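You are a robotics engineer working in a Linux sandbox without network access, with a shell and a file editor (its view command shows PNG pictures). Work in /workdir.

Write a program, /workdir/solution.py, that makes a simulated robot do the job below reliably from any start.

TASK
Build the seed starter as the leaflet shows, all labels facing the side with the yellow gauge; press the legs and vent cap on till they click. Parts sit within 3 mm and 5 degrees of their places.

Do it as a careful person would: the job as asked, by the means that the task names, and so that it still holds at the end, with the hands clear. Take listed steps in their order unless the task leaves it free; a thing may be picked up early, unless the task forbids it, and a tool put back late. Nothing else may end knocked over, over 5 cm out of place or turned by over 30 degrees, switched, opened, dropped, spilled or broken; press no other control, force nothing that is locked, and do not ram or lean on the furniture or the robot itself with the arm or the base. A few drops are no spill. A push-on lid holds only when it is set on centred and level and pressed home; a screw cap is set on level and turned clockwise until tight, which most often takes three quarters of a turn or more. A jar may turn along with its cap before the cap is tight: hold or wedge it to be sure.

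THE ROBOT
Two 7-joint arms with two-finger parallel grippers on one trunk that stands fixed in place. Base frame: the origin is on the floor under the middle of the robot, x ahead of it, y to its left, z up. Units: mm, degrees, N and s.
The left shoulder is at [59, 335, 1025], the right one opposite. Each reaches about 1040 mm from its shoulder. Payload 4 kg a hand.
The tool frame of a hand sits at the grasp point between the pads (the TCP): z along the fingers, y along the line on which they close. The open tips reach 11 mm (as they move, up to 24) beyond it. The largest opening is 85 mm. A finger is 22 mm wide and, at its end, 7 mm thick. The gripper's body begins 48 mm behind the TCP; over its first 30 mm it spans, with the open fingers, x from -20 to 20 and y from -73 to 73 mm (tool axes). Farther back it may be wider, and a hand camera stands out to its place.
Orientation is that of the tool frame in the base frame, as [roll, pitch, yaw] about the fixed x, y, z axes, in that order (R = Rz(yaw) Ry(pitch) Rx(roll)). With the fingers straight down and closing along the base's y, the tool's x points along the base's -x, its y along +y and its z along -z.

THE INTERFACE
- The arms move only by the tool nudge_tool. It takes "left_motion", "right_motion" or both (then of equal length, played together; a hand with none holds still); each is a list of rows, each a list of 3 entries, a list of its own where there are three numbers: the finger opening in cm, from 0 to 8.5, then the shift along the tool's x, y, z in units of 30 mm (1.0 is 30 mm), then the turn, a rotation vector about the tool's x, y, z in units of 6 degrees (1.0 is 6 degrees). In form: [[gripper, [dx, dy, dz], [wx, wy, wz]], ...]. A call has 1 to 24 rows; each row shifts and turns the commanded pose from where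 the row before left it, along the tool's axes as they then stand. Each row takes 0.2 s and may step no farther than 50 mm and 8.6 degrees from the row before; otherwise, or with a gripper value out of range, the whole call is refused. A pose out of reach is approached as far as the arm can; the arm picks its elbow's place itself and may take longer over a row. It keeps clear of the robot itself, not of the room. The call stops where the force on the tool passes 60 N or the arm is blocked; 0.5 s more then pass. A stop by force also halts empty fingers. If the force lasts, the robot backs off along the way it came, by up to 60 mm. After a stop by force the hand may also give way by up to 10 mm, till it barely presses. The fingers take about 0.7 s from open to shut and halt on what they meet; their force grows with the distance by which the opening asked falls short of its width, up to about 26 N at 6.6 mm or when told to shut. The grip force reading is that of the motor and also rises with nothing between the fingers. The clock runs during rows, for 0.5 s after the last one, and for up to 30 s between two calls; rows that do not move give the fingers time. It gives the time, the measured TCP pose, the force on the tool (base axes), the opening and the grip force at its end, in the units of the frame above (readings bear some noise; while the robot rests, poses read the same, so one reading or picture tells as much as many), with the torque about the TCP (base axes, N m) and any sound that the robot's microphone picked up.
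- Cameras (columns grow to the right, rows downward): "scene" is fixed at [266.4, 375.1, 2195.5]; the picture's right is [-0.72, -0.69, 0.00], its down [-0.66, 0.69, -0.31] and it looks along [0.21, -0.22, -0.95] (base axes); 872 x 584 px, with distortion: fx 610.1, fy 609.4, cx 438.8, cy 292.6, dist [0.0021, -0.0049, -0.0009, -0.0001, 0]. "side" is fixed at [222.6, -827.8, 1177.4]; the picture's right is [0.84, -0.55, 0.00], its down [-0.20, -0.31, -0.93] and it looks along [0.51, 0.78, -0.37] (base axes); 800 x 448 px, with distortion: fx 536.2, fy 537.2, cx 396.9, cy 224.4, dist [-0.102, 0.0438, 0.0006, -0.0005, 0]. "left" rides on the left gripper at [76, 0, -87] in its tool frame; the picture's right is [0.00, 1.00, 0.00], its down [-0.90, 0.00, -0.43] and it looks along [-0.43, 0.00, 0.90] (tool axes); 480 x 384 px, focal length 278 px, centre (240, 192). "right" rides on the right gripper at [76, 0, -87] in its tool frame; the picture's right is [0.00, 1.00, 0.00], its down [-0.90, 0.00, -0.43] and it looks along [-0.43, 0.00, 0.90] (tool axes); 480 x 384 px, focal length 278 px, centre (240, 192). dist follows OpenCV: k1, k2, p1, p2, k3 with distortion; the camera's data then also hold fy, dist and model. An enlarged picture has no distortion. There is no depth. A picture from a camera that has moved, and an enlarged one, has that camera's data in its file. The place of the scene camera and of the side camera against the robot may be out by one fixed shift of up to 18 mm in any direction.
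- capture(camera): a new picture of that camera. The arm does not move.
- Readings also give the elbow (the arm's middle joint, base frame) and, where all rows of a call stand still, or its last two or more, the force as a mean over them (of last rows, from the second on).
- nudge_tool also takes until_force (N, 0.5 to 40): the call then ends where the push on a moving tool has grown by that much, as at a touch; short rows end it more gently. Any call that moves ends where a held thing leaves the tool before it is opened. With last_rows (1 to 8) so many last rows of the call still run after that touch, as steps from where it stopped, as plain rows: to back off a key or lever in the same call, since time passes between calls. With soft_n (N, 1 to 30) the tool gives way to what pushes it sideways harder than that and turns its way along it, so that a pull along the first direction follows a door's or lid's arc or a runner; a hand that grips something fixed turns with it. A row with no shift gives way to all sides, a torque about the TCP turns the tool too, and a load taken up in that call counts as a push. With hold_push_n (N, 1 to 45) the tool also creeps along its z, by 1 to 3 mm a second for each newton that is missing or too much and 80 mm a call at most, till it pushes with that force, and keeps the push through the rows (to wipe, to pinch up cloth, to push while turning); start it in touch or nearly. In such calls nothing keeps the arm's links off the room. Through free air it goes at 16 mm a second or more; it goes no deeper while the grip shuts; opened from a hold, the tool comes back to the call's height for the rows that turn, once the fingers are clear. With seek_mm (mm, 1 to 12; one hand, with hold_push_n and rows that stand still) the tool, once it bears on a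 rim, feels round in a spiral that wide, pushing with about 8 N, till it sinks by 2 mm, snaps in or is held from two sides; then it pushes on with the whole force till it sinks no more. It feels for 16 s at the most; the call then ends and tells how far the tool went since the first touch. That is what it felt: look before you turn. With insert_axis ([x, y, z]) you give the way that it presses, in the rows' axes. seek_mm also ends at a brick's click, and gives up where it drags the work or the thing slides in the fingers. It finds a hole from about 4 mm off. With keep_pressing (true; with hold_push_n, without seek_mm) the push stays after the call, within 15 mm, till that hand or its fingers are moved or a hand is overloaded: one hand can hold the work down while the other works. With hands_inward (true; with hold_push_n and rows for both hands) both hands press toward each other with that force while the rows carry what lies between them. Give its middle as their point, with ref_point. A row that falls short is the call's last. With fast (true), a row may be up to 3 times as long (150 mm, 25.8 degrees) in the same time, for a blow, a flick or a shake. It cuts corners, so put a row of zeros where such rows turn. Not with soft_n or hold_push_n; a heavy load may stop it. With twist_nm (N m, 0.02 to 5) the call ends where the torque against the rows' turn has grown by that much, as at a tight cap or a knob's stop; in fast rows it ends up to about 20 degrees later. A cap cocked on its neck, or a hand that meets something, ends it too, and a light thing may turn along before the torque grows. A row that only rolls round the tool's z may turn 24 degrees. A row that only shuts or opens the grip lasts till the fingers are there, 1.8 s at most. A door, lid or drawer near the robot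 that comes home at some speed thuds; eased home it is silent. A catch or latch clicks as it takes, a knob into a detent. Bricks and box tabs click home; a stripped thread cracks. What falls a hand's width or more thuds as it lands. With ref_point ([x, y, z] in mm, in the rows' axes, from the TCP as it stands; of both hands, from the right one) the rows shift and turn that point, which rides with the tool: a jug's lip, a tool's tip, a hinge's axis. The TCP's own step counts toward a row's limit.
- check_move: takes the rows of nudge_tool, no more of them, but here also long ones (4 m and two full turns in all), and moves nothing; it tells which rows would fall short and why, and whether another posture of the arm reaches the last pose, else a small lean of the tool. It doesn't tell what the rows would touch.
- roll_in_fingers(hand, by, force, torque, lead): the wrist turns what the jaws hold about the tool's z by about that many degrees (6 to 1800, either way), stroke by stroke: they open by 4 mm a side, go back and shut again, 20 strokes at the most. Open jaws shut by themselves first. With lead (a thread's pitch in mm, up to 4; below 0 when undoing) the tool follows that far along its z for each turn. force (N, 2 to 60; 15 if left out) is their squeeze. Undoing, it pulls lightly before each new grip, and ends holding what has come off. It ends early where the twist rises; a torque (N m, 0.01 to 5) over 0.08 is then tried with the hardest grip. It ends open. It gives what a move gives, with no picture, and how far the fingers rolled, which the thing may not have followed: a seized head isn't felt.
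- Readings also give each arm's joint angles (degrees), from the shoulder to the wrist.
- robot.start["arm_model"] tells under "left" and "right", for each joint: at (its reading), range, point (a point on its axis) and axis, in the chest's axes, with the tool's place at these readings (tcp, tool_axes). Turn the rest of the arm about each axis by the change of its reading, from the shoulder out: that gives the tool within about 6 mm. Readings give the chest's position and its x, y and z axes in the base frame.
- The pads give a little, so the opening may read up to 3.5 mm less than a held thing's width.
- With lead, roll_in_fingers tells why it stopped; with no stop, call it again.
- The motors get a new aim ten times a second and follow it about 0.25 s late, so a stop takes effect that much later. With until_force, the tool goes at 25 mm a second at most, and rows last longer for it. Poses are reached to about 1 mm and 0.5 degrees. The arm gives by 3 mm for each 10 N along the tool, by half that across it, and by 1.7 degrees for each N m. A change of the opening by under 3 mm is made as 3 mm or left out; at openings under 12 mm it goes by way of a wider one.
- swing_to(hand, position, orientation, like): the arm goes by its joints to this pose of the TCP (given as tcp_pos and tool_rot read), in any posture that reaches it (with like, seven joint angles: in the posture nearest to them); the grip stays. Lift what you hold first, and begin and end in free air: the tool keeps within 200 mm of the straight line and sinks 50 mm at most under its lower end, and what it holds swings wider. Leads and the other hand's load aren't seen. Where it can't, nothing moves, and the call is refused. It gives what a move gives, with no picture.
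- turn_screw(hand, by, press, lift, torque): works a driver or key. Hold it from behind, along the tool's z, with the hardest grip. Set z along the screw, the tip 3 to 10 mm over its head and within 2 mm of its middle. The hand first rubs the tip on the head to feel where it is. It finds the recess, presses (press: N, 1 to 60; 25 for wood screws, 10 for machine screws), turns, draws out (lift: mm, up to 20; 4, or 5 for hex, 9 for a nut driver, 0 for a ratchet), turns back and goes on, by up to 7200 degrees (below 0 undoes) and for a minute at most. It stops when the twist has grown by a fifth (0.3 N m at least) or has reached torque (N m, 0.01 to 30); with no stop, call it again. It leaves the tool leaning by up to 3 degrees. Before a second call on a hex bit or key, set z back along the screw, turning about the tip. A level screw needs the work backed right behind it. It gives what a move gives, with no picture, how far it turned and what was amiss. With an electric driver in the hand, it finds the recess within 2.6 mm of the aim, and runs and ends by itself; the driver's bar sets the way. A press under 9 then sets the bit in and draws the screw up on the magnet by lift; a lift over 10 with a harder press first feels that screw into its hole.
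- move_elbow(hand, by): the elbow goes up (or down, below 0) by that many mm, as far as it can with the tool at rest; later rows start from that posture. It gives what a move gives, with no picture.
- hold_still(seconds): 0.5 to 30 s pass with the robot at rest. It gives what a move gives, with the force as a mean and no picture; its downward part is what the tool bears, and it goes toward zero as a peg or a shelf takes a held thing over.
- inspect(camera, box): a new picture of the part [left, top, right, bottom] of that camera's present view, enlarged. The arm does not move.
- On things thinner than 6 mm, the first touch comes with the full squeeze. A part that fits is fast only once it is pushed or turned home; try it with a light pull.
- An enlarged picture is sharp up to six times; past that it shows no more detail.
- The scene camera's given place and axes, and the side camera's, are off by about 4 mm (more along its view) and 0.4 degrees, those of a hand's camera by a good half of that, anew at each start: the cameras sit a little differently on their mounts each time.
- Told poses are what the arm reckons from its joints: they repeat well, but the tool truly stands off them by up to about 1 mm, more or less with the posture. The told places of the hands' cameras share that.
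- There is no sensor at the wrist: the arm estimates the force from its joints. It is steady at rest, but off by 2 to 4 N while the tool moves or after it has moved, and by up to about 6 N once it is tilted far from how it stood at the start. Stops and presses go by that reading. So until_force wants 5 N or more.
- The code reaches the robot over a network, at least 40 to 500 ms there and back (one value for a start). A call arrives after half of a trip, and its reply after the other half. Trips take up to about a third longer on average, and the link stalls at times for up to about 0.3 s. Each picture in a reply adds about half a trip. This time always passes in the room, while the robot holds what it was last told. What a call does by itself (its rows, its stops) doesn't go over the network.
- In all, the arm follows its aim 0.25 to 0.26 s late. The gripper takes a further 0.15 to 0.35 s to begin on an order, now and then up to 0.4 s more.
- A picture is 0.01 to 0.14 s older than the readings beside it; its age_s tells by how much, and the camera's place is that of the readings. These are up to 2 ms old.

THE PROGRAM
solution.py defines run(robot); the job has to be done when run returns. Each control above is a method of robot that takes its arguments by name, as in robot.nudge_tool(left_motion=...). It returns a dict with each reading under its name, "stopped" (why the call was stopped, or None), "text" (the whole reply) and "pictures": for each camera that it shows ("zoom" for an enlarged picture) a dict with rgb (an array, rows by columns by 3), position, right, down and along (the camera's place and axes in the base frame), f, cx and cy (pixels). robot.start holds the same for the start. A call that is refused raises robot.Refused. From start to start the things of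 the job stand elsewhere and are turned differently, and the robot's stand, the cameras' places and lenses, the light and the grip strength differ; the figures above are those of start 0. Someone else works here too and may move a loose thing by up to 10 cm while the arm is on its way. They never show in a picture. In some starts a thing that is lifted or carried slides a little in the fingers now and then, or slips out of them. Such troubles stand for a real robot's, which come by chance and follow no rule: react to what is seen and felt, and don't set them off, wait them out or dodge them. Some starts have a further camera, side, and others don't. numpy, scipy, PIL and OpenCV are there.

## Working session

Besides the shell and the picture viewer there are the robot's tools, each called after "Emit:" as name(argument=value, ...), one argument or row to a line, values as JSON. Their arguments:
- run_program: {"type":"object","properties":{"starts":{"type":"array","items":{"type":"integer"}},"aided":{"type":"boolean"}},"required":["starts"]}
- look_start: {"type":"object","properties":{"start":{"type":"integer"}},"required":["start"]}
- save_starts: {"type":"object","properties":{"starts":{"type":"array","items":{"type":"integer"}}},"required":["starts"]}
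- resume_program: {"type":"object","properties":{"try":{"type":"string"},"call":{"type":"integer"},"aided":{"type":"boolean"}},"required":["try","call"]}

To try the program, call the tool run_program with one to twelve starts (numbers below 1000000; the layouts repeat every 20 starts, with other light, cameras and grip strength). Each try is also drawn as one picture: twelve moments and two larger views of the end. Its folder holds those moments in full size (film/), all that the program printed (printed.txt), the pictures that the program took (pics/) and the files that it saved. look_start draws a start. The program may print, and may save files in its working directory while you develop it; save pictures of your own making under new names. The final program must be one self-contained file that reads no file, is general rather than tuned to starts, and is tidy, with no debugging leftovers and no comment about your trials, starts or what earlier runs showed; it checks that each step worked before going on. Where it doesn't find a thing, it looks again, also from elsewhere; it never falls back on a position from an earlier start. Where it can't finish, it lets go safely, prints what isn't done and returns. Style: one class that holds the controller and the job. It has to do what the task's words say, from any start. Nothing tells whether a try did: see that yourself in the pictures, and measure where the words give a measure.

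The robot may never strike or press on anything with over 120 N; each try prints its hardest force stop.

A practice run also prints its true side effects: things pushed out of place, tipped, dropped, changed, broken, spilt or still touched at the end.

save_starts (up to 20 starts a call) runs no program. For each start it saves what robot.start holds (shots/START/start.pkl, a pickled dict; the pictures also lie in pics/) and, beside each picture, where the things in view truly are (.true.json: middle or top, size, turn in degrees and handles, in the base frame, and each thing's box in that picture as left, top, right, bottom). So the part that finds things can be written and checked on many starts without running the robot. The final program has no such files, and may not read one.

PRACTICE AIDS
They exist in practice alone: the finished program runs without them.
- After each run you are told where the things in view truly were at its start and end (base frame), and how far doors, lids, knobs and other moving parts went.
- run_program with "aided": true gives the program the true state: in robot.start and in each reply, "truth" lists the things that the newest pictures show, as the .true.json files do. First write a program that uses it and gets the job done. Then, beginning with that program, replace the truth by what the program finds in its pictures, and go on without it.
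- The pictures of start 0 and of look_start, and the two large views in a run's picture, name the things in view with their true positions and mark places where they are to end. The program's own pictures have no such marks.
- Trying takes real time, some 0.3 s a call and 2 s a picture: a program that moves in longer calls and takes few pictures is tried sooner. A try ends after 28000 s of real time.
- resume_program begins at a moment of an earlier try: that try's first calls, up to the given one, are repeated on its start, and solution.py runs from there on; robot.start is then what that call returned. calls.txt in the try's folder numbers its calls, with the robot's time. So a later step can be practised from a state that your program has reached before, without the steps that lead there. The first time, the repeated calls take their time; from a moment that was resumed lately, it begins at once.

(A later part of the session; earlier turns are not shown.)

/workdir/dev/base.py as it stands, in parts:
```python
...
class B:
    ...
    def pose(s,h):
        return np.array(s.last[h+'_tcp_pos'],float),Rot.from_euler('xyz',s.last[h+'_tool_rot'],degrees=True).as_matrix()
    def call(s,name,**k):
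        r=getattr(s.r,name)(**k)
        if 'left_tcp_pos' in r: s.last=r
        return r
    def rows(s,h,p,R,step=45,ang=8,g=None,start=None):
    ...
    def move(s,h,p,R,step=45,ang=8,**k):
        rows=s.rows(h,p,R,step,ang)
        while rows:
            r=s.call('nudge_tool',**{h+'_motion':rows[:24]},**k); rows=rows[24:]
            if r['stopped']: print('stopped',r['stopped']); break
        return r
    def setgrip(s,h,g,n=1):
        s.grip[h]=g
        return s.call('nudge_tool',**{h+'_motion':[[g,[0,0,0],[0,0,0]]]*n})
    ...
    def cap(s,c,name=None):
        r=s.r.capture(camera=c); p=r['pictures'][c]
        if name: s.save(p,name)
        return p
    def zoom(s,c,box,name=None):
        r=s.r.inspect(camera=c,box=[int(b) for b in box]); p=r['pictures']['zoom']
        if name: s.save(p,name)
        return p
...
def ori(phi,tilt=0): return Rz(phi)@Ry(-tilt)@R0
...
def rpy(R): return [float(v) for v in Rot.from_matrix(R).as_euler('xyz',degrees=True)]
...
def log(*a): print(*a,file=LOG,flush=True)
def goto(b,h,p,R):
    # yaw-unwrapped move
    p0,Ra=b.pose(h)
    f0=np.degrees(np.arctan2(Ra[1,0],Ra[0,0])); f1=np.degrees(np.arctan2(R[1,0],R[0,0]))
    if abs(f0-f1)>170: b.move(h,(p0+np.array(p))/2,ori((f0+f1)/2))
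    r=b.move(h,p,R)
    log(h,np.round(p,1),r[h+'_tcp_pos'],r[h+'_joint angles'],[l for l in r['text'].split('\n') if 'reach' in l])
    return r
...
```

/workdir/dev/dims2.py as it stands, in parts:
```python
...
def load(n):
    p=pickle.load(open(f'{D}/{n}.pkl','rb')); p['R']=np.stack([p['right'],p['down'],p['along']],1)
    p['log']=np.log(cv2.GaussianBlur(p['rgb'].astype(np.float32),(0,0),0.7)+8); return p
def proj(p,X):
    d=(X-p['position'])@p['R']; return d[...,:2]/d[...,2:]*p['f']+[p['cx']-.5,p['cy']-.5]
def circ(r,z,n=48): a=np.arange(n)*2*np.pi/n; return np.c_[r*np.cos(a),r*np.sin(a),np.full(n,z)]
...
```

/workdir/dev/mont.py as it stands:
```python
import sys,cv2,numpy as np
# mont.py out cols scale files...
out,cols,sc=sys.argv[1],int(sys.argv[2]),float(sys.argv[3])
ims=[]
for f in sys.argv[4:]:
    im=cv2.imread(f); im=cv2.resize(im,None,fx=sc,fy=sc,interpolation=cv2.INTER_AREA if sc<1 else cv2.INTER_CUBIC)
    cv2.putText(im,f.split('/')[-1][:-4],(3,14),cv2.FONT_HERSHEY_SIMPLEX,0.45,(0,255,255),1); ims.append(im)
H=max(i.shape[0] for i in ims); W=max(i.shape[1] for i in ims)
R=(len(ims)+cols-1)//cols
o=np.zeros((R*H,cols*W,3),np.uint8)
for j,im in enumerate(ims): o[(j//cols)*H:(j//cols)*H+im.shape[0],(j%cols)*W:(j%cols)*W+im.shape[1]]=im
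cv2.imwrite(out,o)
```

```bash
cd /workdir && python dev/mont.py pics/a.png 2 1 data/s0/sceneR.png data/s0/sceneL.png data/s0/scene.png data/s0/leaf.png && cat shots/0/pics/000_scene.true.json | head -60 && cat data/s0/calls.txt | head
```

```text
{"time_s": 0.0, "things": [{"name": "pot deck", "centre": [852.0, -336.0, 758.0], "size": [241.0, 159.0, 13.0], "yaw": -76.0, "tilt": 3, "foot_top_z": [746.0, 771.0], "box": [411, 85, 506, 182]}, {"name": "sown pot", "centre": [555.0, 393.0, 770.0], "size": [50.0, 50.0, 61.0], "yaw": -118.0, "tilt": 0, "foot_top_z": [740.0, 801.0], "box": [323, 388, 350, 416]}, {"name": "sown pot", "centre": [624.0, 282.0, 770.0], "size": [50.0, 50.0, 61.0], "yaw": -137.0, "tilt": 0, "foot_top_z": [740.0, 801.0], "box": [339, 336, 362, 361]}, {"name": "sown pot", "centre": [557.0, 174.0, 770.0], "size": [50.0, 50.0, 61.0], "yaw": 71.0, "tilt": 0, "foot_top_z": [740.0, 801.0]}, {"name": "sown pot", "centre": [609.0, 546.0, 770.0], "size": [50.0, 50.0, 61.0], "yaw": 13.0, "tilt": 0, "foot_top_z": [740.0, 801.0], "box": [254, 420, 286, 450]}, {"name": "sown pot", "centre": [882.0, 163.0, 770.0], "size": [50.0, 50.0, 61.0], "yaw": -60.0, "tilt": 0, "foot_top_z": [740.0, 801.0], "box": [300, 231, 326, 259]}, {"name": "sown pot", "centre": [553.0, 16.0, 770.0], "size": [50.0, 50.0, 61.0], "yaw": -151.0, "tilt": 0, "foot_top_z": [740.0, 801.0], "box": [440, 277, 463, 303]}, {"name": "red pot label", "centre": [635.0, -314.0, 786.0], "size": [18.0, 2.0, 80.0], "yaw": -94.0, "tilt": 2, "foot_top_z": [746.0, 826.0], "box": [511, 172, 519, 189]}, {"name": "yellow pot label", "centre": [644.0, -200.0, 786.0], "size": [18.0, 2.0, 80.0], "yaw": -94.0, "tilt": 2, "foot_top_z": [746.0, 826.0], "box": [479, 199, 487, 216]}, {"name": "blue pot label", "centre":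 [638.0, -276.0, 786.0], "size": [18.0, 2.0, 80.0], "yaw": -94.0, "tilt": 2, "foot_top_z": [746.0, 826.0], "box": [500, 182, 509, 198]}, {"name": "red pot label", "centre": [641.0, -238.0, 786.0], "size": [18.0, 2.0, 80.0], "yaw": -94.0, "tilt": 2, "foot_top_z": [746.0, 826.0], "box": [490, 191, 497, 207]}, {"name": "yellow pot label", "centre": [632.0, -352.0, 786.0], "size": [18.0, 2.0, 80.0], "yaw": -94.0, "tilt": 2, "foot_top_z": [746.0, 826.0], "box": [522, 163, 530, 180]}, {"name": "blue pot label", "centre": [630.0, -390.0, 786.0], "size": [18.0, 2.0, 80.0], "yaw": -94.0, "tilt": 2, "foot_top_z": [746.0, 826.0], "box": [532, 155, 540, 172]}, {"name": "humidity dome", "centre": [911.0, 409.0, 794.0], "size": [232.0, 150.0, 109.0], "yaw": 16.0, "tilt": 0, "foot_top_z": [740.0, 849.0], "box": [175, 261, 291, 357]}, {"name": "deck leg", "centre": [694.0, -224.0, 748.0], "size": [16.0, 16.0, 50.0], "yaw": 94.0, "tilt": 90, "foot_top_z": [740.0, 756.0], "box": [467, 189, 482, 204]}, {"name": "deck leg", "centre": [557.0, -69.0, 748.0], "size": [16.0, 16.0, 50.0], "yaw": 34.0, "tilt": 90, "foot_top_z": [740.0, 756.0], "box": [462, 267, 483, 276]}]}1 7.2 s swing_to
2 14.5 s swing_to
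3 14.9 s capture
4 15.6 s inspect
5 16.3 s inspect
6 17.0 s inspect
7 22.0 s nudge_tool
8 22.5 s capture
9 26.0 s nudge_tool
10 26.5 s capture
```

View /workdir/pics/a.png

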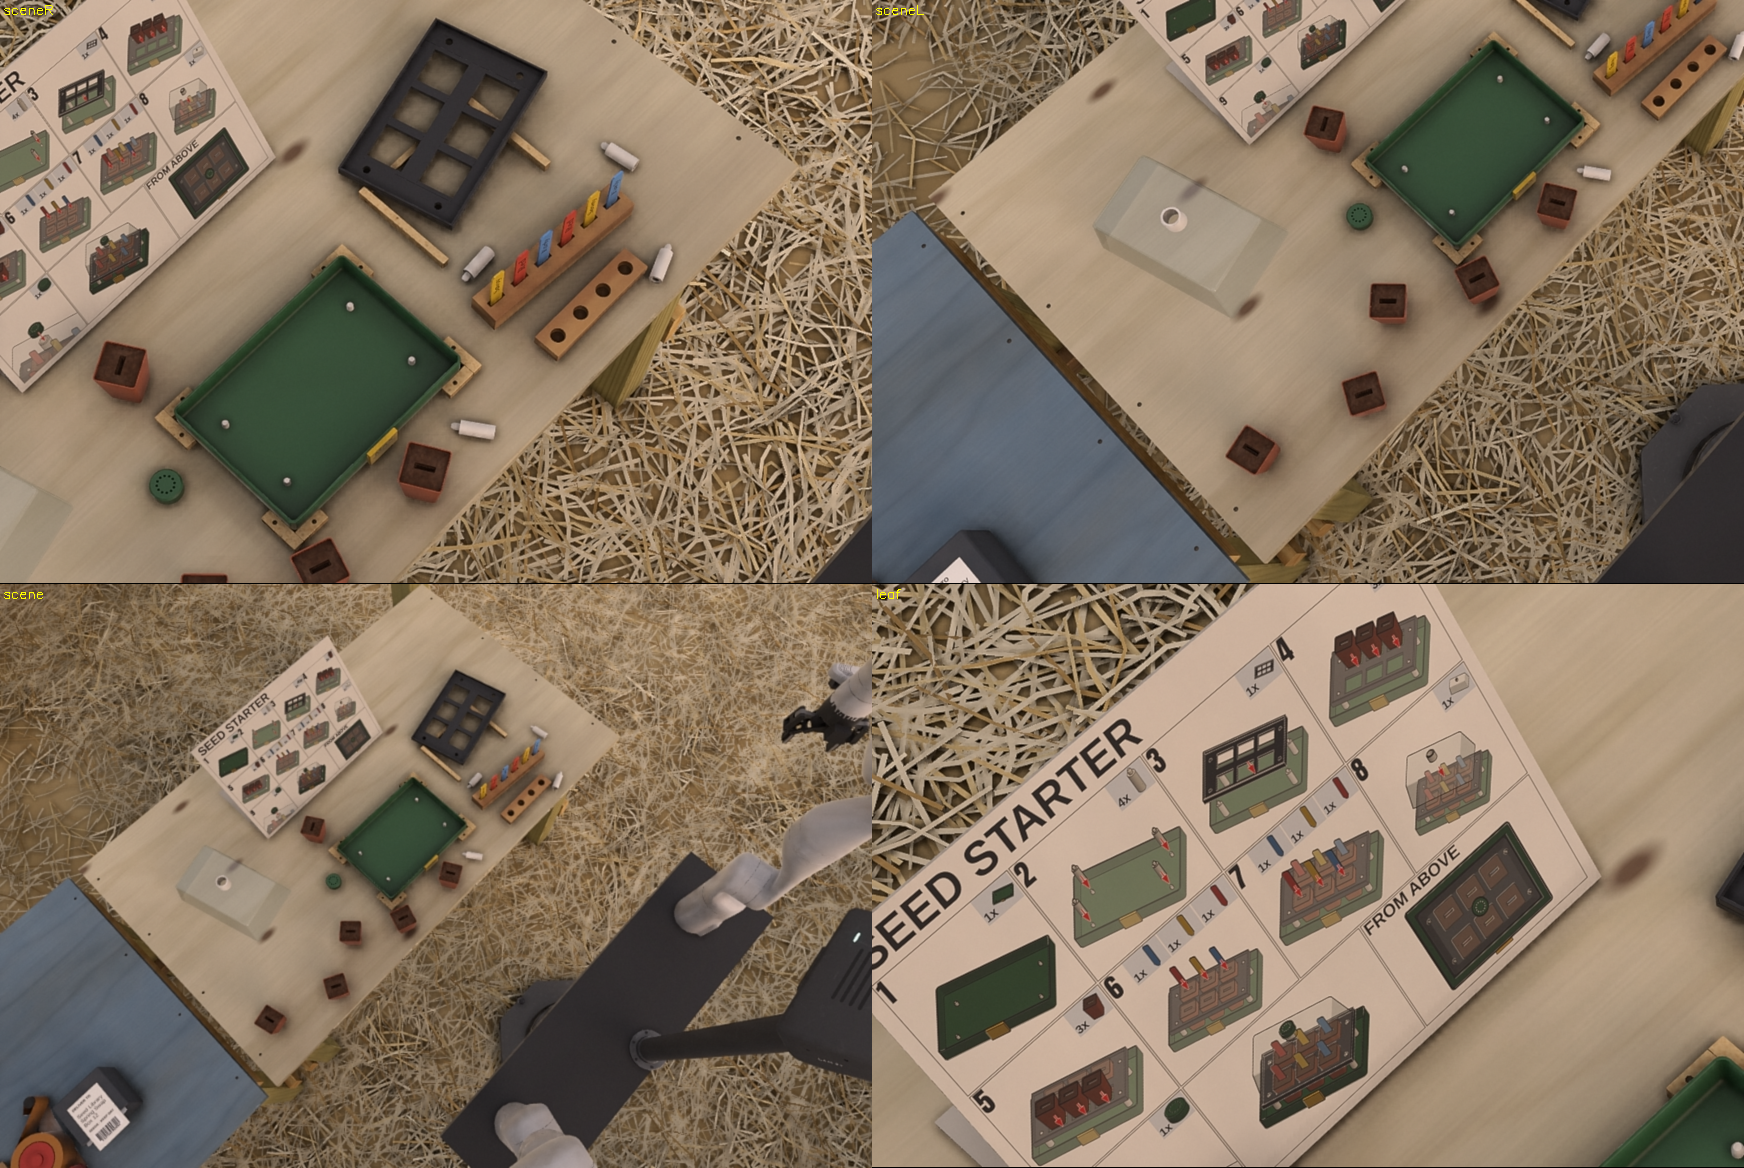

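```bash
cd /workdir && cat > dev/ortho.py <<'EOF'
import pickle,numpy as np,cv2,sys
def proj(pic,P):
    d=np.asarray(P,float)-pic['position']
    z=d@pic['along']
    return np.stack([pic['cx']-.5+pic['f']*(d@pic['right'])/z,pic['cy']-.5+pic.get('fy',pic['f'])*(d@pic['down'])/z],-1)
ims=[]
for s in map(int,sys.argv[1:]):
    y,x=np.meshgrid(np.arange(800,-700,-1.7),np.arange(1150,250,-1.7))
    P=np.dstack([x,y,np.full(x.shape,745.)]); out=None
    for n in('scene','sceneL','sceneR'):
        p=pickle.load(open(f'data/s{s}/{n}.pkl','rb')); uv=proj(p,P).astype('f4'); H,W=p['rgb'].shape[:2]
        im=cv2.remap(p['rgb'],uv[...,0],uv[...,1],cv2.INTER_LINEAR); ok=(uv>0).all(-1)&(uv<[W-1,H-1]).all(-1)
        out=im if out is None else np.where(ok[...,None],im,out)
    out=out[:,:,::-1].copy(); cv2.putText(out,str(s),(5,25),0,0.9,(0,255,255),2); ims.append(out)
cv2.imwrite('pics/a.png',np.vstack([np.hstack(ims[i:i+2]) for i in range(0,len(ims),2)]))
EOF
python dev/ortho.py 1 2 3 4 5 7; python - <<'EOF'
import pickle,numpy as np
s=pickle.load(open('/workdir/shots/0/start.pkl','rb'))
print(s.keys()); 
import pprint; pprint.pprint(s['arm_model'],width=200)
for k in range(20):
    p=pickle.load(open(f'/workdir/data/s{k}/scene.pkl','rb')); st=pickle.load(open(f'/workdir/shots/{k}/start.pkl','rb'))
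    print(k,np.round(p['position']),np.round(p['along'],2),p['rgb'].shape,round(p['f']),np.round(p.get('dist',0),3), list(st['pictures']), st['chest position'])
EOF
```

```text
dict_keys(['stopped', 'text', 'time_s', 'left_tcp_pos', 'left_tool_rot', 'left_ft_force', 'left_wrist_torque', 'left_grip_width', 'left_grip_force', 'left_joint angles', 'left_elbow', 'right_tcp_pos', 'right_tool_rot', 'right_ft_force', 'right_wrist_torque', 'right_grip_width', 'right_grip_force', 'right_joint angles', 'right_elbow', 'chest position', 'chest axes', 'pictures', 'arm_model'])
{'left': {'at': [-7.34, 34.63, -46.81, 81.27, 25.37, 74.95, 139.12],
          'axis': [[0.0, 0.0, -1.0], [-0.1277, 0.9918, 0.0], [0.5636, 0.0726, 0.8229], [0.5076, 0.7554, -0.4143], [0.7296, -0.6327, -0.2595], [0.655, 0.7556, -0.0005], [-0.0002, -0.0005, -1.0]],
          'point': [[60.0, 330.0, -128.4], [59.3, 335.3, 0.0], [177.1, 356.9, 173.1], [292.4, 367.4, 348.9], [441.2, 230.7, 297.4], [518.4, 163.5, 269.9], [518.3, 163.3, 102.5]],
          'range': [[-175.0, 175.0], [-126.0, 126.0], [-175.0, 175.0], [2.0, 145.0], [-175.0, 175.0], [-117.0, 117.0], [-175.0, 175.0]],
          'slides': [False, False, False, False, False, False, False],
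          'tcp': [518.3, 163.2, -39.6],
          'tool_axes': [[-1.0, 0.0007, 0.0002], [0.0007, 1.0, -0.0005], [-0.0002, -0.0005, -1.0]]},
 'right': {'at': [-44.16, 38.07, -86.02, 91.81, 38.0, 86.15, 135.96],
           'axis': [[0.0, 0.0, 1.0], [0.6966, 0.7174, 0.0], [-0.4424, 0.4295, -0.7873], [-0.5151, 0.5969, 0.6151], [-0.7198, -0.6909, 0.0676], [-0.6924, 0.7215, 0.0011], [0.0012, -0.0004, 1.0]],
           'point': [[60.0, -330.0, -128.4], [56.3, -333.9, 0.0], [144.9, -428.8, 165.6], [234.7, -515.4, 335.2], [381.4, -367.6, 325.0], [457.5, -294.2, 317.8], [457.2, -294.0, 150.4]],
           'range': [[-175.0, 175.0], [-126.0, 126.0], [-175.0, 175.0], [2.0, 145.0], [-175.0, 175.0], [-117.0, 117.0], [-175.0, 175.0]],
           'slides': [False, False, False, False, False, False, False],
           'tcp': [457.1, -294.0, 8.3],
           'tool_axes': [[-1.0, 0.0038, 0.0012], [0.0038, 1.0, 0.0004], [-0.0012, 0.0004, -1.0]]}}
0 [ 266.  375. 2196.] [ 0.21 -0.22 -0.95] (584, 872, 3) 610 [ 0.002 -0.005 -0.001 -0.     0.   ] ['scene', 'right', 'left', 'side'] [-0.0, 0.1, 1024.9]
1 [ 408.  -47. 1925.] [ 0.09 -0.03 -1.  ] (584, 872, 3) 546 [ 0.002 -0.005 -0.001 -0.     0.   ] ['scene', 'right', 'left', 'side'] [0.1, 0.2, 1024.9]
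2 [ 661.  434. 1836.] [-0.24 -0.28 -0.93] (584, 872, 3) 498 [ 0.002 -0.005 -0.001 -0.     0.   ] ['scene', 'right', 'left', 'side'] [-0.0, 0.1, 1024.9]
3 [ 161.  264. 2137.] [ 0.34 -0.17 -0.92] (584, 872, 3) 780 [ 0.002 -0.005 -0.001 -0.     0.   ] ['scene', 'right', 'left', 'side'] [0.2, 0.1, 1024.7]
4 [ 312.  339. 1889.] [ 0.13 -0.19 -0.97] (584, 872, 3) 479 [ 0.002 -0.005 -0.001 -0.     0.   ] ['scene', 'right', 'left', 'side'] [-0.0, 0.0, 1024.8]
5 [ 223.  277. 1889.] [ 0.28 -0.21 -0.94] (584, 872, 3) 568 [ 0.002 -0.005 -0.001 -0.     0.   ] ['scene', 'right', 'left', 'side'] [-0.1, 0.1, 1024.7]
6 [ 717.  374. 1884.] [-0.17 -0.24 -0.96] (584, 872, 3) 511 [ 0.002 -0.005 -0.001 -0.     0.   ] ['scene', 'right', 'left', 'side'] [-0.1, 0.0, 1024.9]
7 [ 259.  498. 2194.] [ 0.18 -0.28 -0.94] (584, 872, 3) 648 [ 0.002 -0.005 -0.001 -0.     0.   ] ['scene', 'right', 'left', 'side'] [0.0, 0.2, 1024.9]
8 [ 274.  341. 1911.] [ 0.17 -0.26 -0.95] (584, 872, 3) 500 [ 0.002 -0.005 -0.001 -0.     0.   ] ['scene', 'right', 'left', 'side'] [-0.1, 0.0, 1024.8]
9 [ 701.  138. 1924.] [-0.2  -0.07 -0.98] (584, 872, 3) 516 [ 0.002 -0.005 -0.001 -0.     0.   ] ['scene', 'right', 'left', 'side'] [-0.1, 0.0, 1024.7]
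10 [ 269.  312. 1884.] [ 0.16 -0.26 -0.95] (584, 872, 3) 453 [ 0.002 -0.005 -0.001 -0.     0.   ] ['scene', 'right', 'left', 'side'] [0.2, -0.1, 1024.8]
11 [ 721. -304. 1908.] [-0.17  0.24 -0.96] (584, 872, 3) 428 [ 0.002 -0.005 -0.001 -0.     0.   ] ['scene', 'right', 'left', 'side'] [0.1, 0.1, 1024.7]
12 [ 436.  166. 1857.] [ 0.21 -0.04 -0.98] (584, 872, 3) 637 [ 0.002 -0.005 -0.001 -0.     0.   ] ['scene', 'right', 'left', 'side'] [-0.1, 0.0, 1024.7]
13 [ 575.  345. 1939.] [ 0.06 -0.22 -0.97] (584, 872, 3) 479 [ 0.002 -0.005 -0.001 -0.     0.   ] ['scene', 'right', 'left', 'side'] [-0.1, 0.1, 1024.8]
14 [ 468.   90. 1905.] [ 0.1  -0.21 -0.97] (584, 872, 3) 476 [ 0.002 -0.005 -0.001 -0.     0.   ] ['scene', 'right', 'left', 'side'] [0.0, 0.1, 1024.9]
15 [ 501.  108. 1930.] [ 0.16 -0.03 -0.99] (584, 872, 3) 656 [ 0.002 -0.005 -0.001 -0.     0.   ] ['scene', 'right', 'left', 'side'] [-0.0, 0.0, 1024.7]
16 [ 548. -321. 1849.] [ 0.2   0.29 -0.94] (584, 872, 3) 559 [ 0.002 -0.005 -0.001 -0.     0.   ] ['scene', 'right', 'left', 'side'] [-0.0, 0.0, 1025.0]
17 [ 182.  178. 2190.] [ 0.23 -0.15 -0.96] (584, 872, 3) 780 [ 0.002 -0.005 -0.001 -0.     0.   ] ['scene', 'right', 'left', 'side'] [0.1, -0.0, 1024.9]
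18 [ 451.  222. 1919.] [ 0.04 -0.11 -0.99] (584, 872, 3) 450 [ 0.002 -0.005 -0.001 -0.     0.   ] ['scene', 'right', 'left', 'side'] [-0.0, -0.1, 1024.7]
19 [ 469.   40. 1896.] [ 0.15  0.04 -0.99] (584, 872, 3) 713 [ 0.002 -0.005 -0.001 -0.     0.   ] ['scene', 'right', 'left', 'side'] [-0.2, -0.0, 1024.7]
```

View /workdir/pics/a.png

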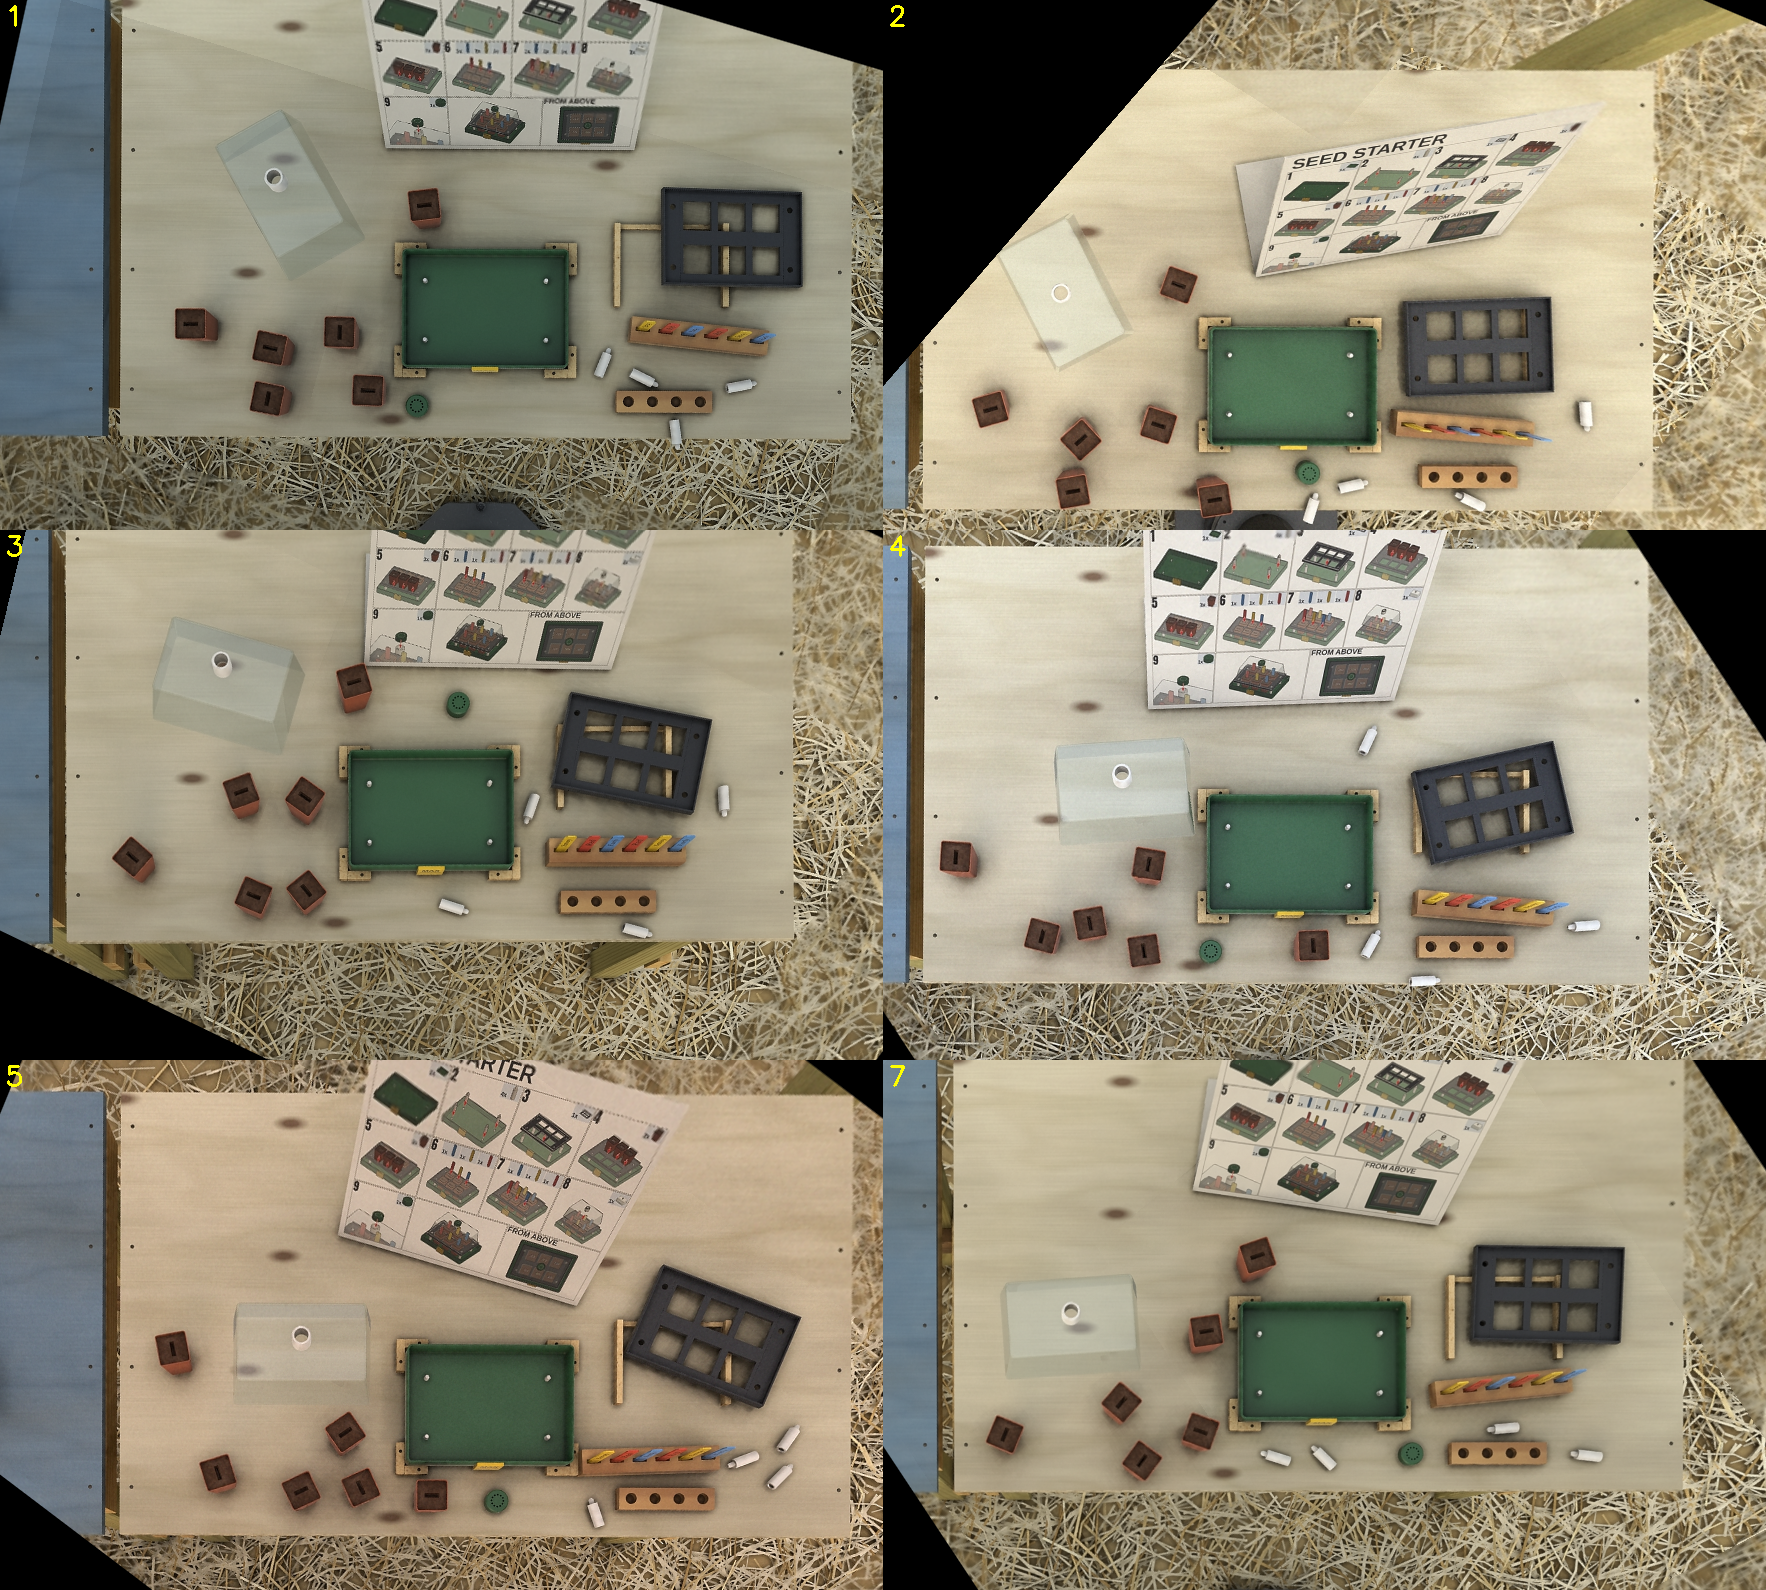

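```bash
cd /workdir && python dev/ba.py && python dev/dims.py && for k in $(seq 0 19); do grep tray data/s$k/log.txt; done
```

```text
30
0 [613.92  70.14 751.96  -0.02  49.98 102.15   0.44   0.12  -1.08  -0.13   0.12   0.02  -0.  ] 0.28424433158128554
1 [614.71  70.31 752.54   0.18  49.96 102.09   0.39   0.05  -0.86  -0.19   0.13  -0.18  -0.  ] 0.29151262697022123
2 [614.79  70.5  752.77   0.13  49.9  102.03   0.3    0.03  -0.88  -0.2    0.17  -0.15  -0.  ] 0.2866351601566233
0 [613.92  70.15 752.13  -0.02  49.96 102.14   0.41   0.18   0.22  -0.11   0.13   0.01  -0.66] 0.26872337704451543
1 [614.71  70.32 752.69   0.18  49.94 102.09   0.37   0.1    0.25  -0.17   0.13  -0.18  -0.56] 0.2804924541417161
2 [614.79  70.51 752.92   0.14  49.88 102.02   0.27   0.08   0.25  -0.19   0.17  -0.16  -0.57] 0.27514173907041267
peg {'r': 4.11, 'z0': 3.02, 'z1': 10.07, 'rt': 2.84} [564.11 -31.97 739.92   0.     0.   -10.85] shift [-4. -4. -7. -5. -7. -9.] med 0.19
leg {'r': 8.02, 'L': 39.63, 'rp': 4.07, 'z1': 46.59, 'rt': 2.27, 'z2': 49.55} [ 697.5  -462.35  748.04    0.     90.    121.99] shift [-7.  3. -8. -6. -1.  5.] med 0.1
deck {'a': 119.54, 'b': 79.28, 'h': 10.04, 't': 2.5, 'px': 61.84, 'py': 37.1, 'w': 22.22, 'p': 7.28, 'hr': 4.05} [ 690.67 -241.8   749.6     1.31   -0.02  -90.01] shift [-1. -4.  1.  3. -4.  1. -2. -2.] med 0.85
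pot {'a': 25.25, 'b': 19.38, 'r': 4.09, 'ai': 23.88, 'ri': 2.63, 'sa': 9.25, 'sb': 1.17, 'sz': 55.63} [558.16 470.35 738.8    0.43   0.05 107.09] shift [ -0.  -7.  -4.  -5.   6.  -7.  -3. -14.] med 0.34
dome {'a': 115.01, 'b': 74.99, 'at': 101.55, 'bt': 60.07, 'h': 82.25} [763.32 436.88 740.06  -0.01  -0.13 -59.18] shift [-5. -0.  0.  1. -7. -5. -5. -5.] med 0.41
chim {'r': 13.51, 'z0': 87.15, 'z1': 92.92, 'rt': 11.61, 'ri': 8.97} [755.91 441.05 749.66   0.    -0.    -2.06] shift [ 10. -55.   5.   4.] med 1.25
cap {'r': 19.85, 'z1': 6.7, 'rt': 18.2, 'h': 15.74} [467.91 -79.37 740.05  -0.    -0.     4.01] shift [-35.  -6. -24.  -7.] med 1.2
tray [735.67438948  21.70194114 740.        ]
tray [626.08623745 -23.87123449 740.        ]
tray [495.19019139 106.14832536 740.        ]
tray [672.81683462  69.3562537  740.        ]
tray [599.43848206 111.37740883 740.        ]
tray [566.24320988 -30.41234568 740.        ]
tray [626.58223289  58.55102041 740.        ]
tray [638.27631579  56.67703349 740.        ]
tray [572.82007631  45.79864984 740.        ]
tray [514.47290054  31.13877308 740.        ]
tray [585.60860345  28.98879128 740.        ]
tray [609.86173142  87.78709085 740.        ]
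tray [732.57853173 121.39572975 740.        ]
tray [721.80082499  81.53565115 740.        ]
tray [674.30355542 -72.25097102 740.        ]
tray [736.13254786  67.90927835 740.        ]
tray [726.87276982  79.53553671 740.        ]
tray [ 5.16585883e+02 -3.47773402e-01  7.40000000e+02]
tray [568.03718379  67.95245352 740.        ]
tray [732.44        72.08117647 740.        ]
```

```bash
cd /workdir && cp dev/base.py solution.py && cat >> solution.py <<'EOF'
def run(robot):
    b=B(robot)
    def show(tag,r): log(tag,'|',r['text'].replace('\n',' ; ')[:900])
    def both(name):
        b.zoom('side',[200,20,600,300],name+'_s') if 'side' in robot.start['pictures'] else None
        b.cap('left',name+'_l'); b.cap('right',name+'_r')
    for h,sg in(('left',1),('right',-1)):
        b.call('swing_to',hand=h,position=[400,sg*400,1000],orientation=rpy(ori(0)),like=[-45,25,0,100,0,55,0])
    a=np.array([np.cos(np.radians(122)),np.sin(np.radians(122)),0]); s0=np.array([697.5,-462.35,748.])
    R=ori(-58); g=s0+7*a+[0,0,18.7]
    b.setgrip('right',3.2); goto(b,'right',g+[0,0,60],R); goto(b,'right',g+[0,0,20],R)
    show('down',b.move('right',g,R,step=3,until_force=8))
    show('grip',b.setgrip('right',0)); both('a')
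    goto(b,'right',g+[0,0,160],R)
    a=np.array([0,.5,.866]); Rg=ori(-90,-60); Rt=ori(-90,60); S=np.array([560,30,900.])
    goto(b,'right',S+7*a-18.7*Rg[:,2],Rg)
    T=S+36*a+(10-24.7)*Rt[:,2]
    b.setgrip('left',3.6); goto(b,'left',T-70*Rt[:,2],Rt); both('b')
    log(robot.check_move(left_motion=b.rows('left',T,Rt))['text'])
    show('approach',b.move('left',T,Rt,step=5,until_force=8)); log(T); both('c')
    show('take',b.setgrip('left',0)); show('give',b.setgrip('right',3.2)); both('d')
    p,_=b.pose('right'); goto(b,'right',p-80*Rg[:,2],Rg); goto(b,'right',[400,-400,1000],ori(0))
    R=ori(-30,30); peg=np.array([563.9,172.3,743.]); T=peg+[0,0,36]+(10-24.7)*R[:,2]
    goto(b,'left',T+[0,0,80],R); goto(b,'left',T+[0,0,14],R); both('e')
    for k in range(8):
        p,_=b.pose('left'); show('step',b.move('left',T+[0,0,10-2.5*k],R,step=1.5)); log(T[2])
    both('f')
    show('open',b.setgrip('left',3.2)); goto(b,'left',T+[0,0,60],R); both('g')
EOF
```

```text
(no output)
```

Emit:
run_program(
  starts=[6],
)

```text
start 6: the program ran to its end; ended at 61 s after 50 calls; force stops 0; side effects: none; picture: runs/009_start6/film.png
truly, at the start (base frame, mm): pot deck middle [692.0, -242.0, 760.0], turned -90.0 degrees; sown pot middle [482.0, 594.0, 770.0], turned 158.0 degrees; sown pot middle [449.0, 463.0, 770.0], turned 79.0 degrees; sown pot middle [437.0, 282.0, 770.0], turned -25.0 degrees; sown pot middle [523.0, 316.0, 770.0], turned -46.0 degrees; sown pot middle [558.0, 470.0, 770.0], turned 107.0 degrees; sown pot middle [451.0, 184.0, 770.0], turned 145.0 degrees; red pot label middle [546.0, -217.0, 786.0], turned -90.0 degrees; yellow pot label middle [546.0, -103.0, 786.0], turned -90.0 degrees; blue pot label middle [546.0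, -179.0, 786.0], turned -90.0 degrees; red pot label middle [546.0, -141.0, 786.0], turned -90.0 degrees; yellow pot label middle [546.0, -255.0, 786.0], turned -90.0 degrees; blue pot label middle [547.0, -293.0, 786.0], turned -90.0 degrees; humidity dome middle [762.0, 440.0, 794.0], turned -59.0 degrees; deck leg middle [684.0, -442.0, 748.0], turned 122.0 degrees; deck leg middle [427.0, -152.0, 748.0], turned -98.0 degrees
truly, at the end (base frame, mm): pot deck middle [692.0, -242.0, 760.0], turned -90.0 degrees; sown pot middle [482.0, 594.0, 770.0], turned 158.0 degrees; sown pot middle [449.0, 463.0, 770.0], turned 79.0 degrees; sown pot middle [437.0, 282.0, 770.0], turned -25.0 degrees; sown pot middle [523.0, 316.0, 770.0], turned -46.0 degrees; sown pot middle [558.0, 470.0, 770.0], turned 107.0 degrees; sown pot middle [451.0, 184.0, 770.0], turned 145.0 degrees; red pot label middle [546.0, -217.0, 786.0], turned -90.0 degrees; yellow pot label middle [546.0, -103.0, 786.0], turned -90.0 degrees; blue pot label middle [546.0, -179.0, 786.0], turned -90.0 degrees; red pot label middle [546.0, -141.0, 786.0], turned -90.0 degrees; yellow pot label middle [546.0, -255.0, 786.0], turned -90.0 degrees; blue pot label middle [547.0, -293.0, 786.0], turned -90.0 degrees; humidity dome middle [762.0, 440.0, 794.0], turned -59.0 degrees; deck leg middle [566.0, 172.0, 769.0], turned -29.0 degrees; deck leg middle [427.0, -152.0, 748.0], turned -98.0 degrees
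```

```bash
cd /workdir/runs/009_start6 && cut -c1-620 log.txt | sed 's/right_tcp.*right_elbow/.../' | head -60; python ../../dev/mont.py ../../pics/a.png 4 0.9 a_r.png b_l.png b_s.png c_l.png c_s.png d_l.png d_r.png e_l.png f_l.png f_s.png g_l.png g_s.png
```

```text
right [ 693.8 -456.4  826.7] [694.0, -458.0, 825.7] [-11.4, 57.7, 0.6, 53.6, -0.7, 69.1, -46.3] []
right [ 693.8 -456.4  786.7] [693.6, -456.5, 787.2] [-11.2, 59.8, 0.7, 56.5, -0.8, 63.6, -46.2] []
down | time_s: 21.1 ; left_tcp_pos: [400.1, 400.3, 1000.0] ; left_tool_rot: [179.8, 0.0, 0.1] ; left_ft_force: [0.7, 0.0, -1.3] ; left_wrist_torque: [-0.14, 0.15, -0.04] ; left_grip_width: 85.1 ; left_grip_force: 0.1 ; left_joint angles: [-24.2, 9.1, -14.1, 105.8, 2.2, 65.4, 9.2] ; left_elbow: [117.0, 362.1, 1440.0] ; ...: [421.1, -406.1, 12
grip | time_s: 22.5 ; left_tcp_pos: [400.1, 400.2, 1000.0] ; left_tool_rot: [179.8, 0.0, 0.1] ; left_ft_force: [0.7, 0.0, -1.4] ; left_mean force: [0.68, 0.05, -1.38] ; left_wrist_torque: [-0.12, 0.14, -0.05] ; left_grip_width: 85.1 ; left_grip_force: 0.1 ; left_joint angles: [-24.2, 9.1, -14.1, 105.8, 2.2, 65.4, 9.2] ; left_elbow: [117.0, 362.1, 1440.0] ; right_tcp_pos: [693.2, -456.3, 766.5] ; right_tool_rot: [-179.9, 0.0, -58.1] ; right_ft_force: [2.8, -2.2, 0.2] ; right_mean force: [2.7, -2.34, 0.11] ; right_wrist_torque: [0.24, 0.54, 0.0] ; right_grip_width: 16.0 ; right_grip_force: 42.8 ; right_joint angles
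right [ 693.8 -456.4  926.7] [693.2, -455.5, 927.6] [-10.9, 52.5, 1.5, 45.6, -1.3, 81.9, -46.1] []
right [560.   17.3 915.4] [558.0, 15.4, 914.4] [-9.7, 51.5, -31.1, 93.1, -55.5, 43.9, -55.5] []
left [560.  121.4 973.5] [559.2, 120.1, 972.5] [-33.7, 50.7, -47.4, 91.7, -32.3, 52.4, 110.2] []
every row is in reach
approach | time_s: 35.4 ; left_tcp_pos: [560.3, 60.4, 938.5] ; left_tool_rot: [-179.9, -59.8, -90.1] ; left_ft_force: [-1.4, 0.0, 0.8] ; left_wrist_torque: [0.27, -0.27, -0.14] ; left_grip_width: 36.4 ; left_grip_force: 0.1 ; left_joint angles: [-27.2, 54.7, -48.0, 93.4, -33.6, 43.2, 111.1] ; left_elbow: [359.0, 492.1, 1271.9] ; ...: [382
[560.          60.73057344 938.526     ]
take | time_s: 37.0 ; left_tcp_pos: [559.1, 60.9, 938.5] ; left_tool_rot: [179.8, -59.8, -90.0] ; left_ft_force: [-2.8, -0.8, 0.9] ; left_mean force: [-2.44, -0.29, 1.0] ; left_wrist_torque: [0.32, -0.26, -0.22] ; left_grip_width: 16.0 ; left_grip_force: 42.8 ; left_joint angles: [-27.2, 54.6, -48.0, 93.4, -33.5, 43.5, 111.0] ; left_elbow: [359.0, 492.1, 1271.9] ; right_tcp_pos: [559.1, 15.2, 913.5] ; right_tool_rot: [179.9, 59.6, -89.9] ; right_ft_force: [3.8, -1.7, -1.7] ; right_mean force: [3.81, -1.75, -1.06] ; right_wrist_torque: [0.28, 0.21, 0.03] ; right_grip_width: 16.0 ; right_grip_force: 42.9 ; right_jo
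give | time_s: 38.1 ; left_tcp_pos: [560.4, 61.3, 938.5] ; left_tool_rot: [179.9, -59.8, -90.1] ; left_ft_force: [-2.0, -0.7, 0.3] ; left_mean force: [-2.44, -0.76, 0.61] ; left_wrist_torque: [0.2, -0.37, -0.08] ; left_grip_width: 16.0 ; left_grip_force: 43.0 ; left_joint angles: [-27.2, 54.7, -47.9, 93.2, -33.5, 43.6, 111.0] ; left_elbow: [360.0, 492.0, 1272.2] ; right_tcp_pos: [557.9, 16.0, 913.7] ; right_tool_rot: [179.9, 59.6, -90.0] ; right_ft_force: [3.3, -1.0, -1.0] ; right_mean force: [3.15, -0.88, -1.8] ; right_wrist_torque: [0.08, 0.33, 0.34] ; right_grip_width: 31.6 ; right_grip_force: 0.1 ; right_join
right [557.9 -53.3 953.7] [557.7, -54.0, 953.6] [-17.1, 46.2, -29.4, 94.0, -52.3, 52.8, -56.9] []
right [ 400 -400 1000] [402.3, -400.4, 997.6] [-33.4, 10.4, -24.8, 105.6, 4.3, 65.1, 7.5] []
left [557.5 176.  871.7] [558.1, 176.2, 871.5] [7.7, 27.6, -5.3, 117.9, -48.5, 8.9, 64.8] []
left [557.5 176.  805.7] [557.4, 175.6, 806.0] [-7.4, 40.0, -26.9, 120.3, -47.2, -9.2, 69.3] []
step | time_s: 47.7 ; left_tcp_pos: [557.6, 175.5, 801.8] ; left_tool_rot: [-180.0, -30.1, -30.1] ; left_ft_force: [-0.9, -1.2, 0.2] ; left_wrist_torque: [0.2, -0.16, -0.11] ; left_grip_width: 16.0 ; left_grip_force: 43.1 ; left_joint angles: [-7.8, 40.9, -27.4, 120.3, -46.7, -9.9, 69.1] ; left_elbow: [330.1, 373.1, 1344.9] ; ...: [118.1, -3
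791.7305734356313
step | time_s: 48.7 ; left_tcp_pos: [557.7, 175.7, 799.3] ; left_tool_rot: [180.0, -29.8, -29.8] ; left_ft_force: [-1.9, -0.7, 0.4] ; left_wrist_torque: [0.19, -0.04, -0.18] ; left_grip_width: 16.0 ; left_grip_force: 43.3 ; left_joint angles: [-7.0, 40.9, -26.6, 120.1, -47.2, -9.7, 69.0] ; left_elbow: [330.9, 369.0, 1345.1] ; ...: [118.1, -3
791.7305734356313
step | time_s: 49.7 ; left_tcp_pos: [557.4, 176.2, 796.5] ; left_tool_rot: [180.0, -29.8, -29.7] ; left_ft_force: [-0.9, -0.4, -0.3] ; left_wrist_torque: [0.04, -0.1, -0.18] ; left_grip_width: 16.0 ; left_grip_force: 42.7 ; left_joint angles: [-7.4, 41.5, -27.2, 120.2, -46.7, -10.3, 68.8] ; left_elbow: [333.7, 372.1, 1342.1] ; ...: [118.1, -
791.7305734356313
step | time_s: 50.6 ; left_tcp_pos: [557.6, 176.3, 796.3] ; left_tool_rot: [179.9, -30.3, -30.2] ; left_ft_force: [-1.4, -0.2, 3.4] ; left_wrist_torque: [0.07, -0.14, -0.19] ; left_grip_width: 16.0 ; left_grip_force: 43.1 ; left_joint angles: [-9.6, 42.4, -29.7, 120.5, -46.8, -11.7, 70.4] ; left_elbow: [336.1, 383.1, 1338.0] ; ...: [118.1, -
791.7305734356313
step | time_s: 52.0 ; left_tcp_pos: [557.6, 176.0, 796.1] ; left_tool_rot: [-179.8, -30.3, -30.5] ; left_ft_force: [-3.5, 0.3, 12.5] ; left_wrist_torque: [0.02, -0.1, -0.21] ; left_grip_width: 16.0 ; left_grip_force: 42.7 ; left_joint angles: [-9.2, 42.4, -29.5, 120.5, -46.7, -11.9, 70.3] ; left_elbow: [337.0, 381.0, 1338.0] ; ...: [118.1, -
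791.7305734356313
step | time_s: 53.5 ; left_tcp_pos: [557.9, 175.9, 795.1] ; left_tool_rot: [-179.8, -30.3, -29.7] ; left_ft_force: [-6.1, 1.6, 21.3] ; left_wrist_torque: [-0.08, -0.21, -0.19] ; left_grip_width: 16.0 ; left_grip_force: 43.0 ; left_joint angles: [-9.0, 42.6, -29.5, 120.6, -47.0, -12.6, 69.7] ; left_elbow: [338.2, 380.0, 1336.9] ; ...: [118.1,
791.7305734356313
step | time_s: 55.3 ; left_tcp_pos: [558.4, 175.4, 792.2] ; left_tool_rot: [-179.7, -30.6, -30.3] ; left_ft_force: [-7.0, 1.9, 32.5] ; left_wrist_torque: [-0.01, -0.18, -0.15] ; left_grip_width: 16.0 ; left_grip_force: 43.1 ; left_joint angles: [-9.9, 43.5, -30.6, 120.6, -45.5, -13.5, 69.5] ; left_elbow: [342.2, 385.1, 1331.9] ; ...: [118.1,
791.7305734356313
step | time_s: 57.0 ; left_tcp_pos: [559.5, 175.2, 788.5] ; left_tool_rot: [179.9, -30.5, -30.1] ; left_ft_force: [-5.6, 1.3, 39.5] ; left_wrist_torque: [-0.13, -0.23, -0.25] ; left_grip_width: 16.0 ; left_grip_force: 43.0 ; left_joint angles: [-10.1, 44.2, -30.6, 120.3, -45.1, -13.4, 69.3] ; left_elbow: [345.0, 387.2, 1329.1] ; ...: [118.1
791.7305734356313
open | time_s: 59.5 ; left_tcp_pos: [559.5, 175.3, 788.5] ; left_tool_rot: [179.9, -30.6, -30.1] ; left_ft_force: [-0.5, -0.1, 0.6] ; left_mean force: [-0.54, -0.11, 0.65] ; left_wrist_torque: [-0.02, -0.04, -0.2] ; left_grip_width: 32.5 ; left_grip_force: 0.1 ; left_joint angles: [-10.1, 44.1, -30.7, 120.4, -44.5, -13.5, 68.8] ; left_elbow: [345.0, 387.2, 1329.1] ; right_tcp_pos: [402.0, -400.5, 998.0] ; right_tool_rot: [-179.6, 0.0, 0.2] ; right_ft_force: [2.5, -1.8, -0.5] ; right_mean force: [2.46, -1.75, -0.53] ; right_wrist_torque: [0.18, 0.52, 0.07] ; right_grip_width: 31.6 ; right_grip_force: 0.1 ; right_j
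left [557.5 176.  851.7] [555.5, 176.7, 830.2] [2.7, 33.6, -12.5, 118.5, -52.1, 2.6, 69.6] []
```

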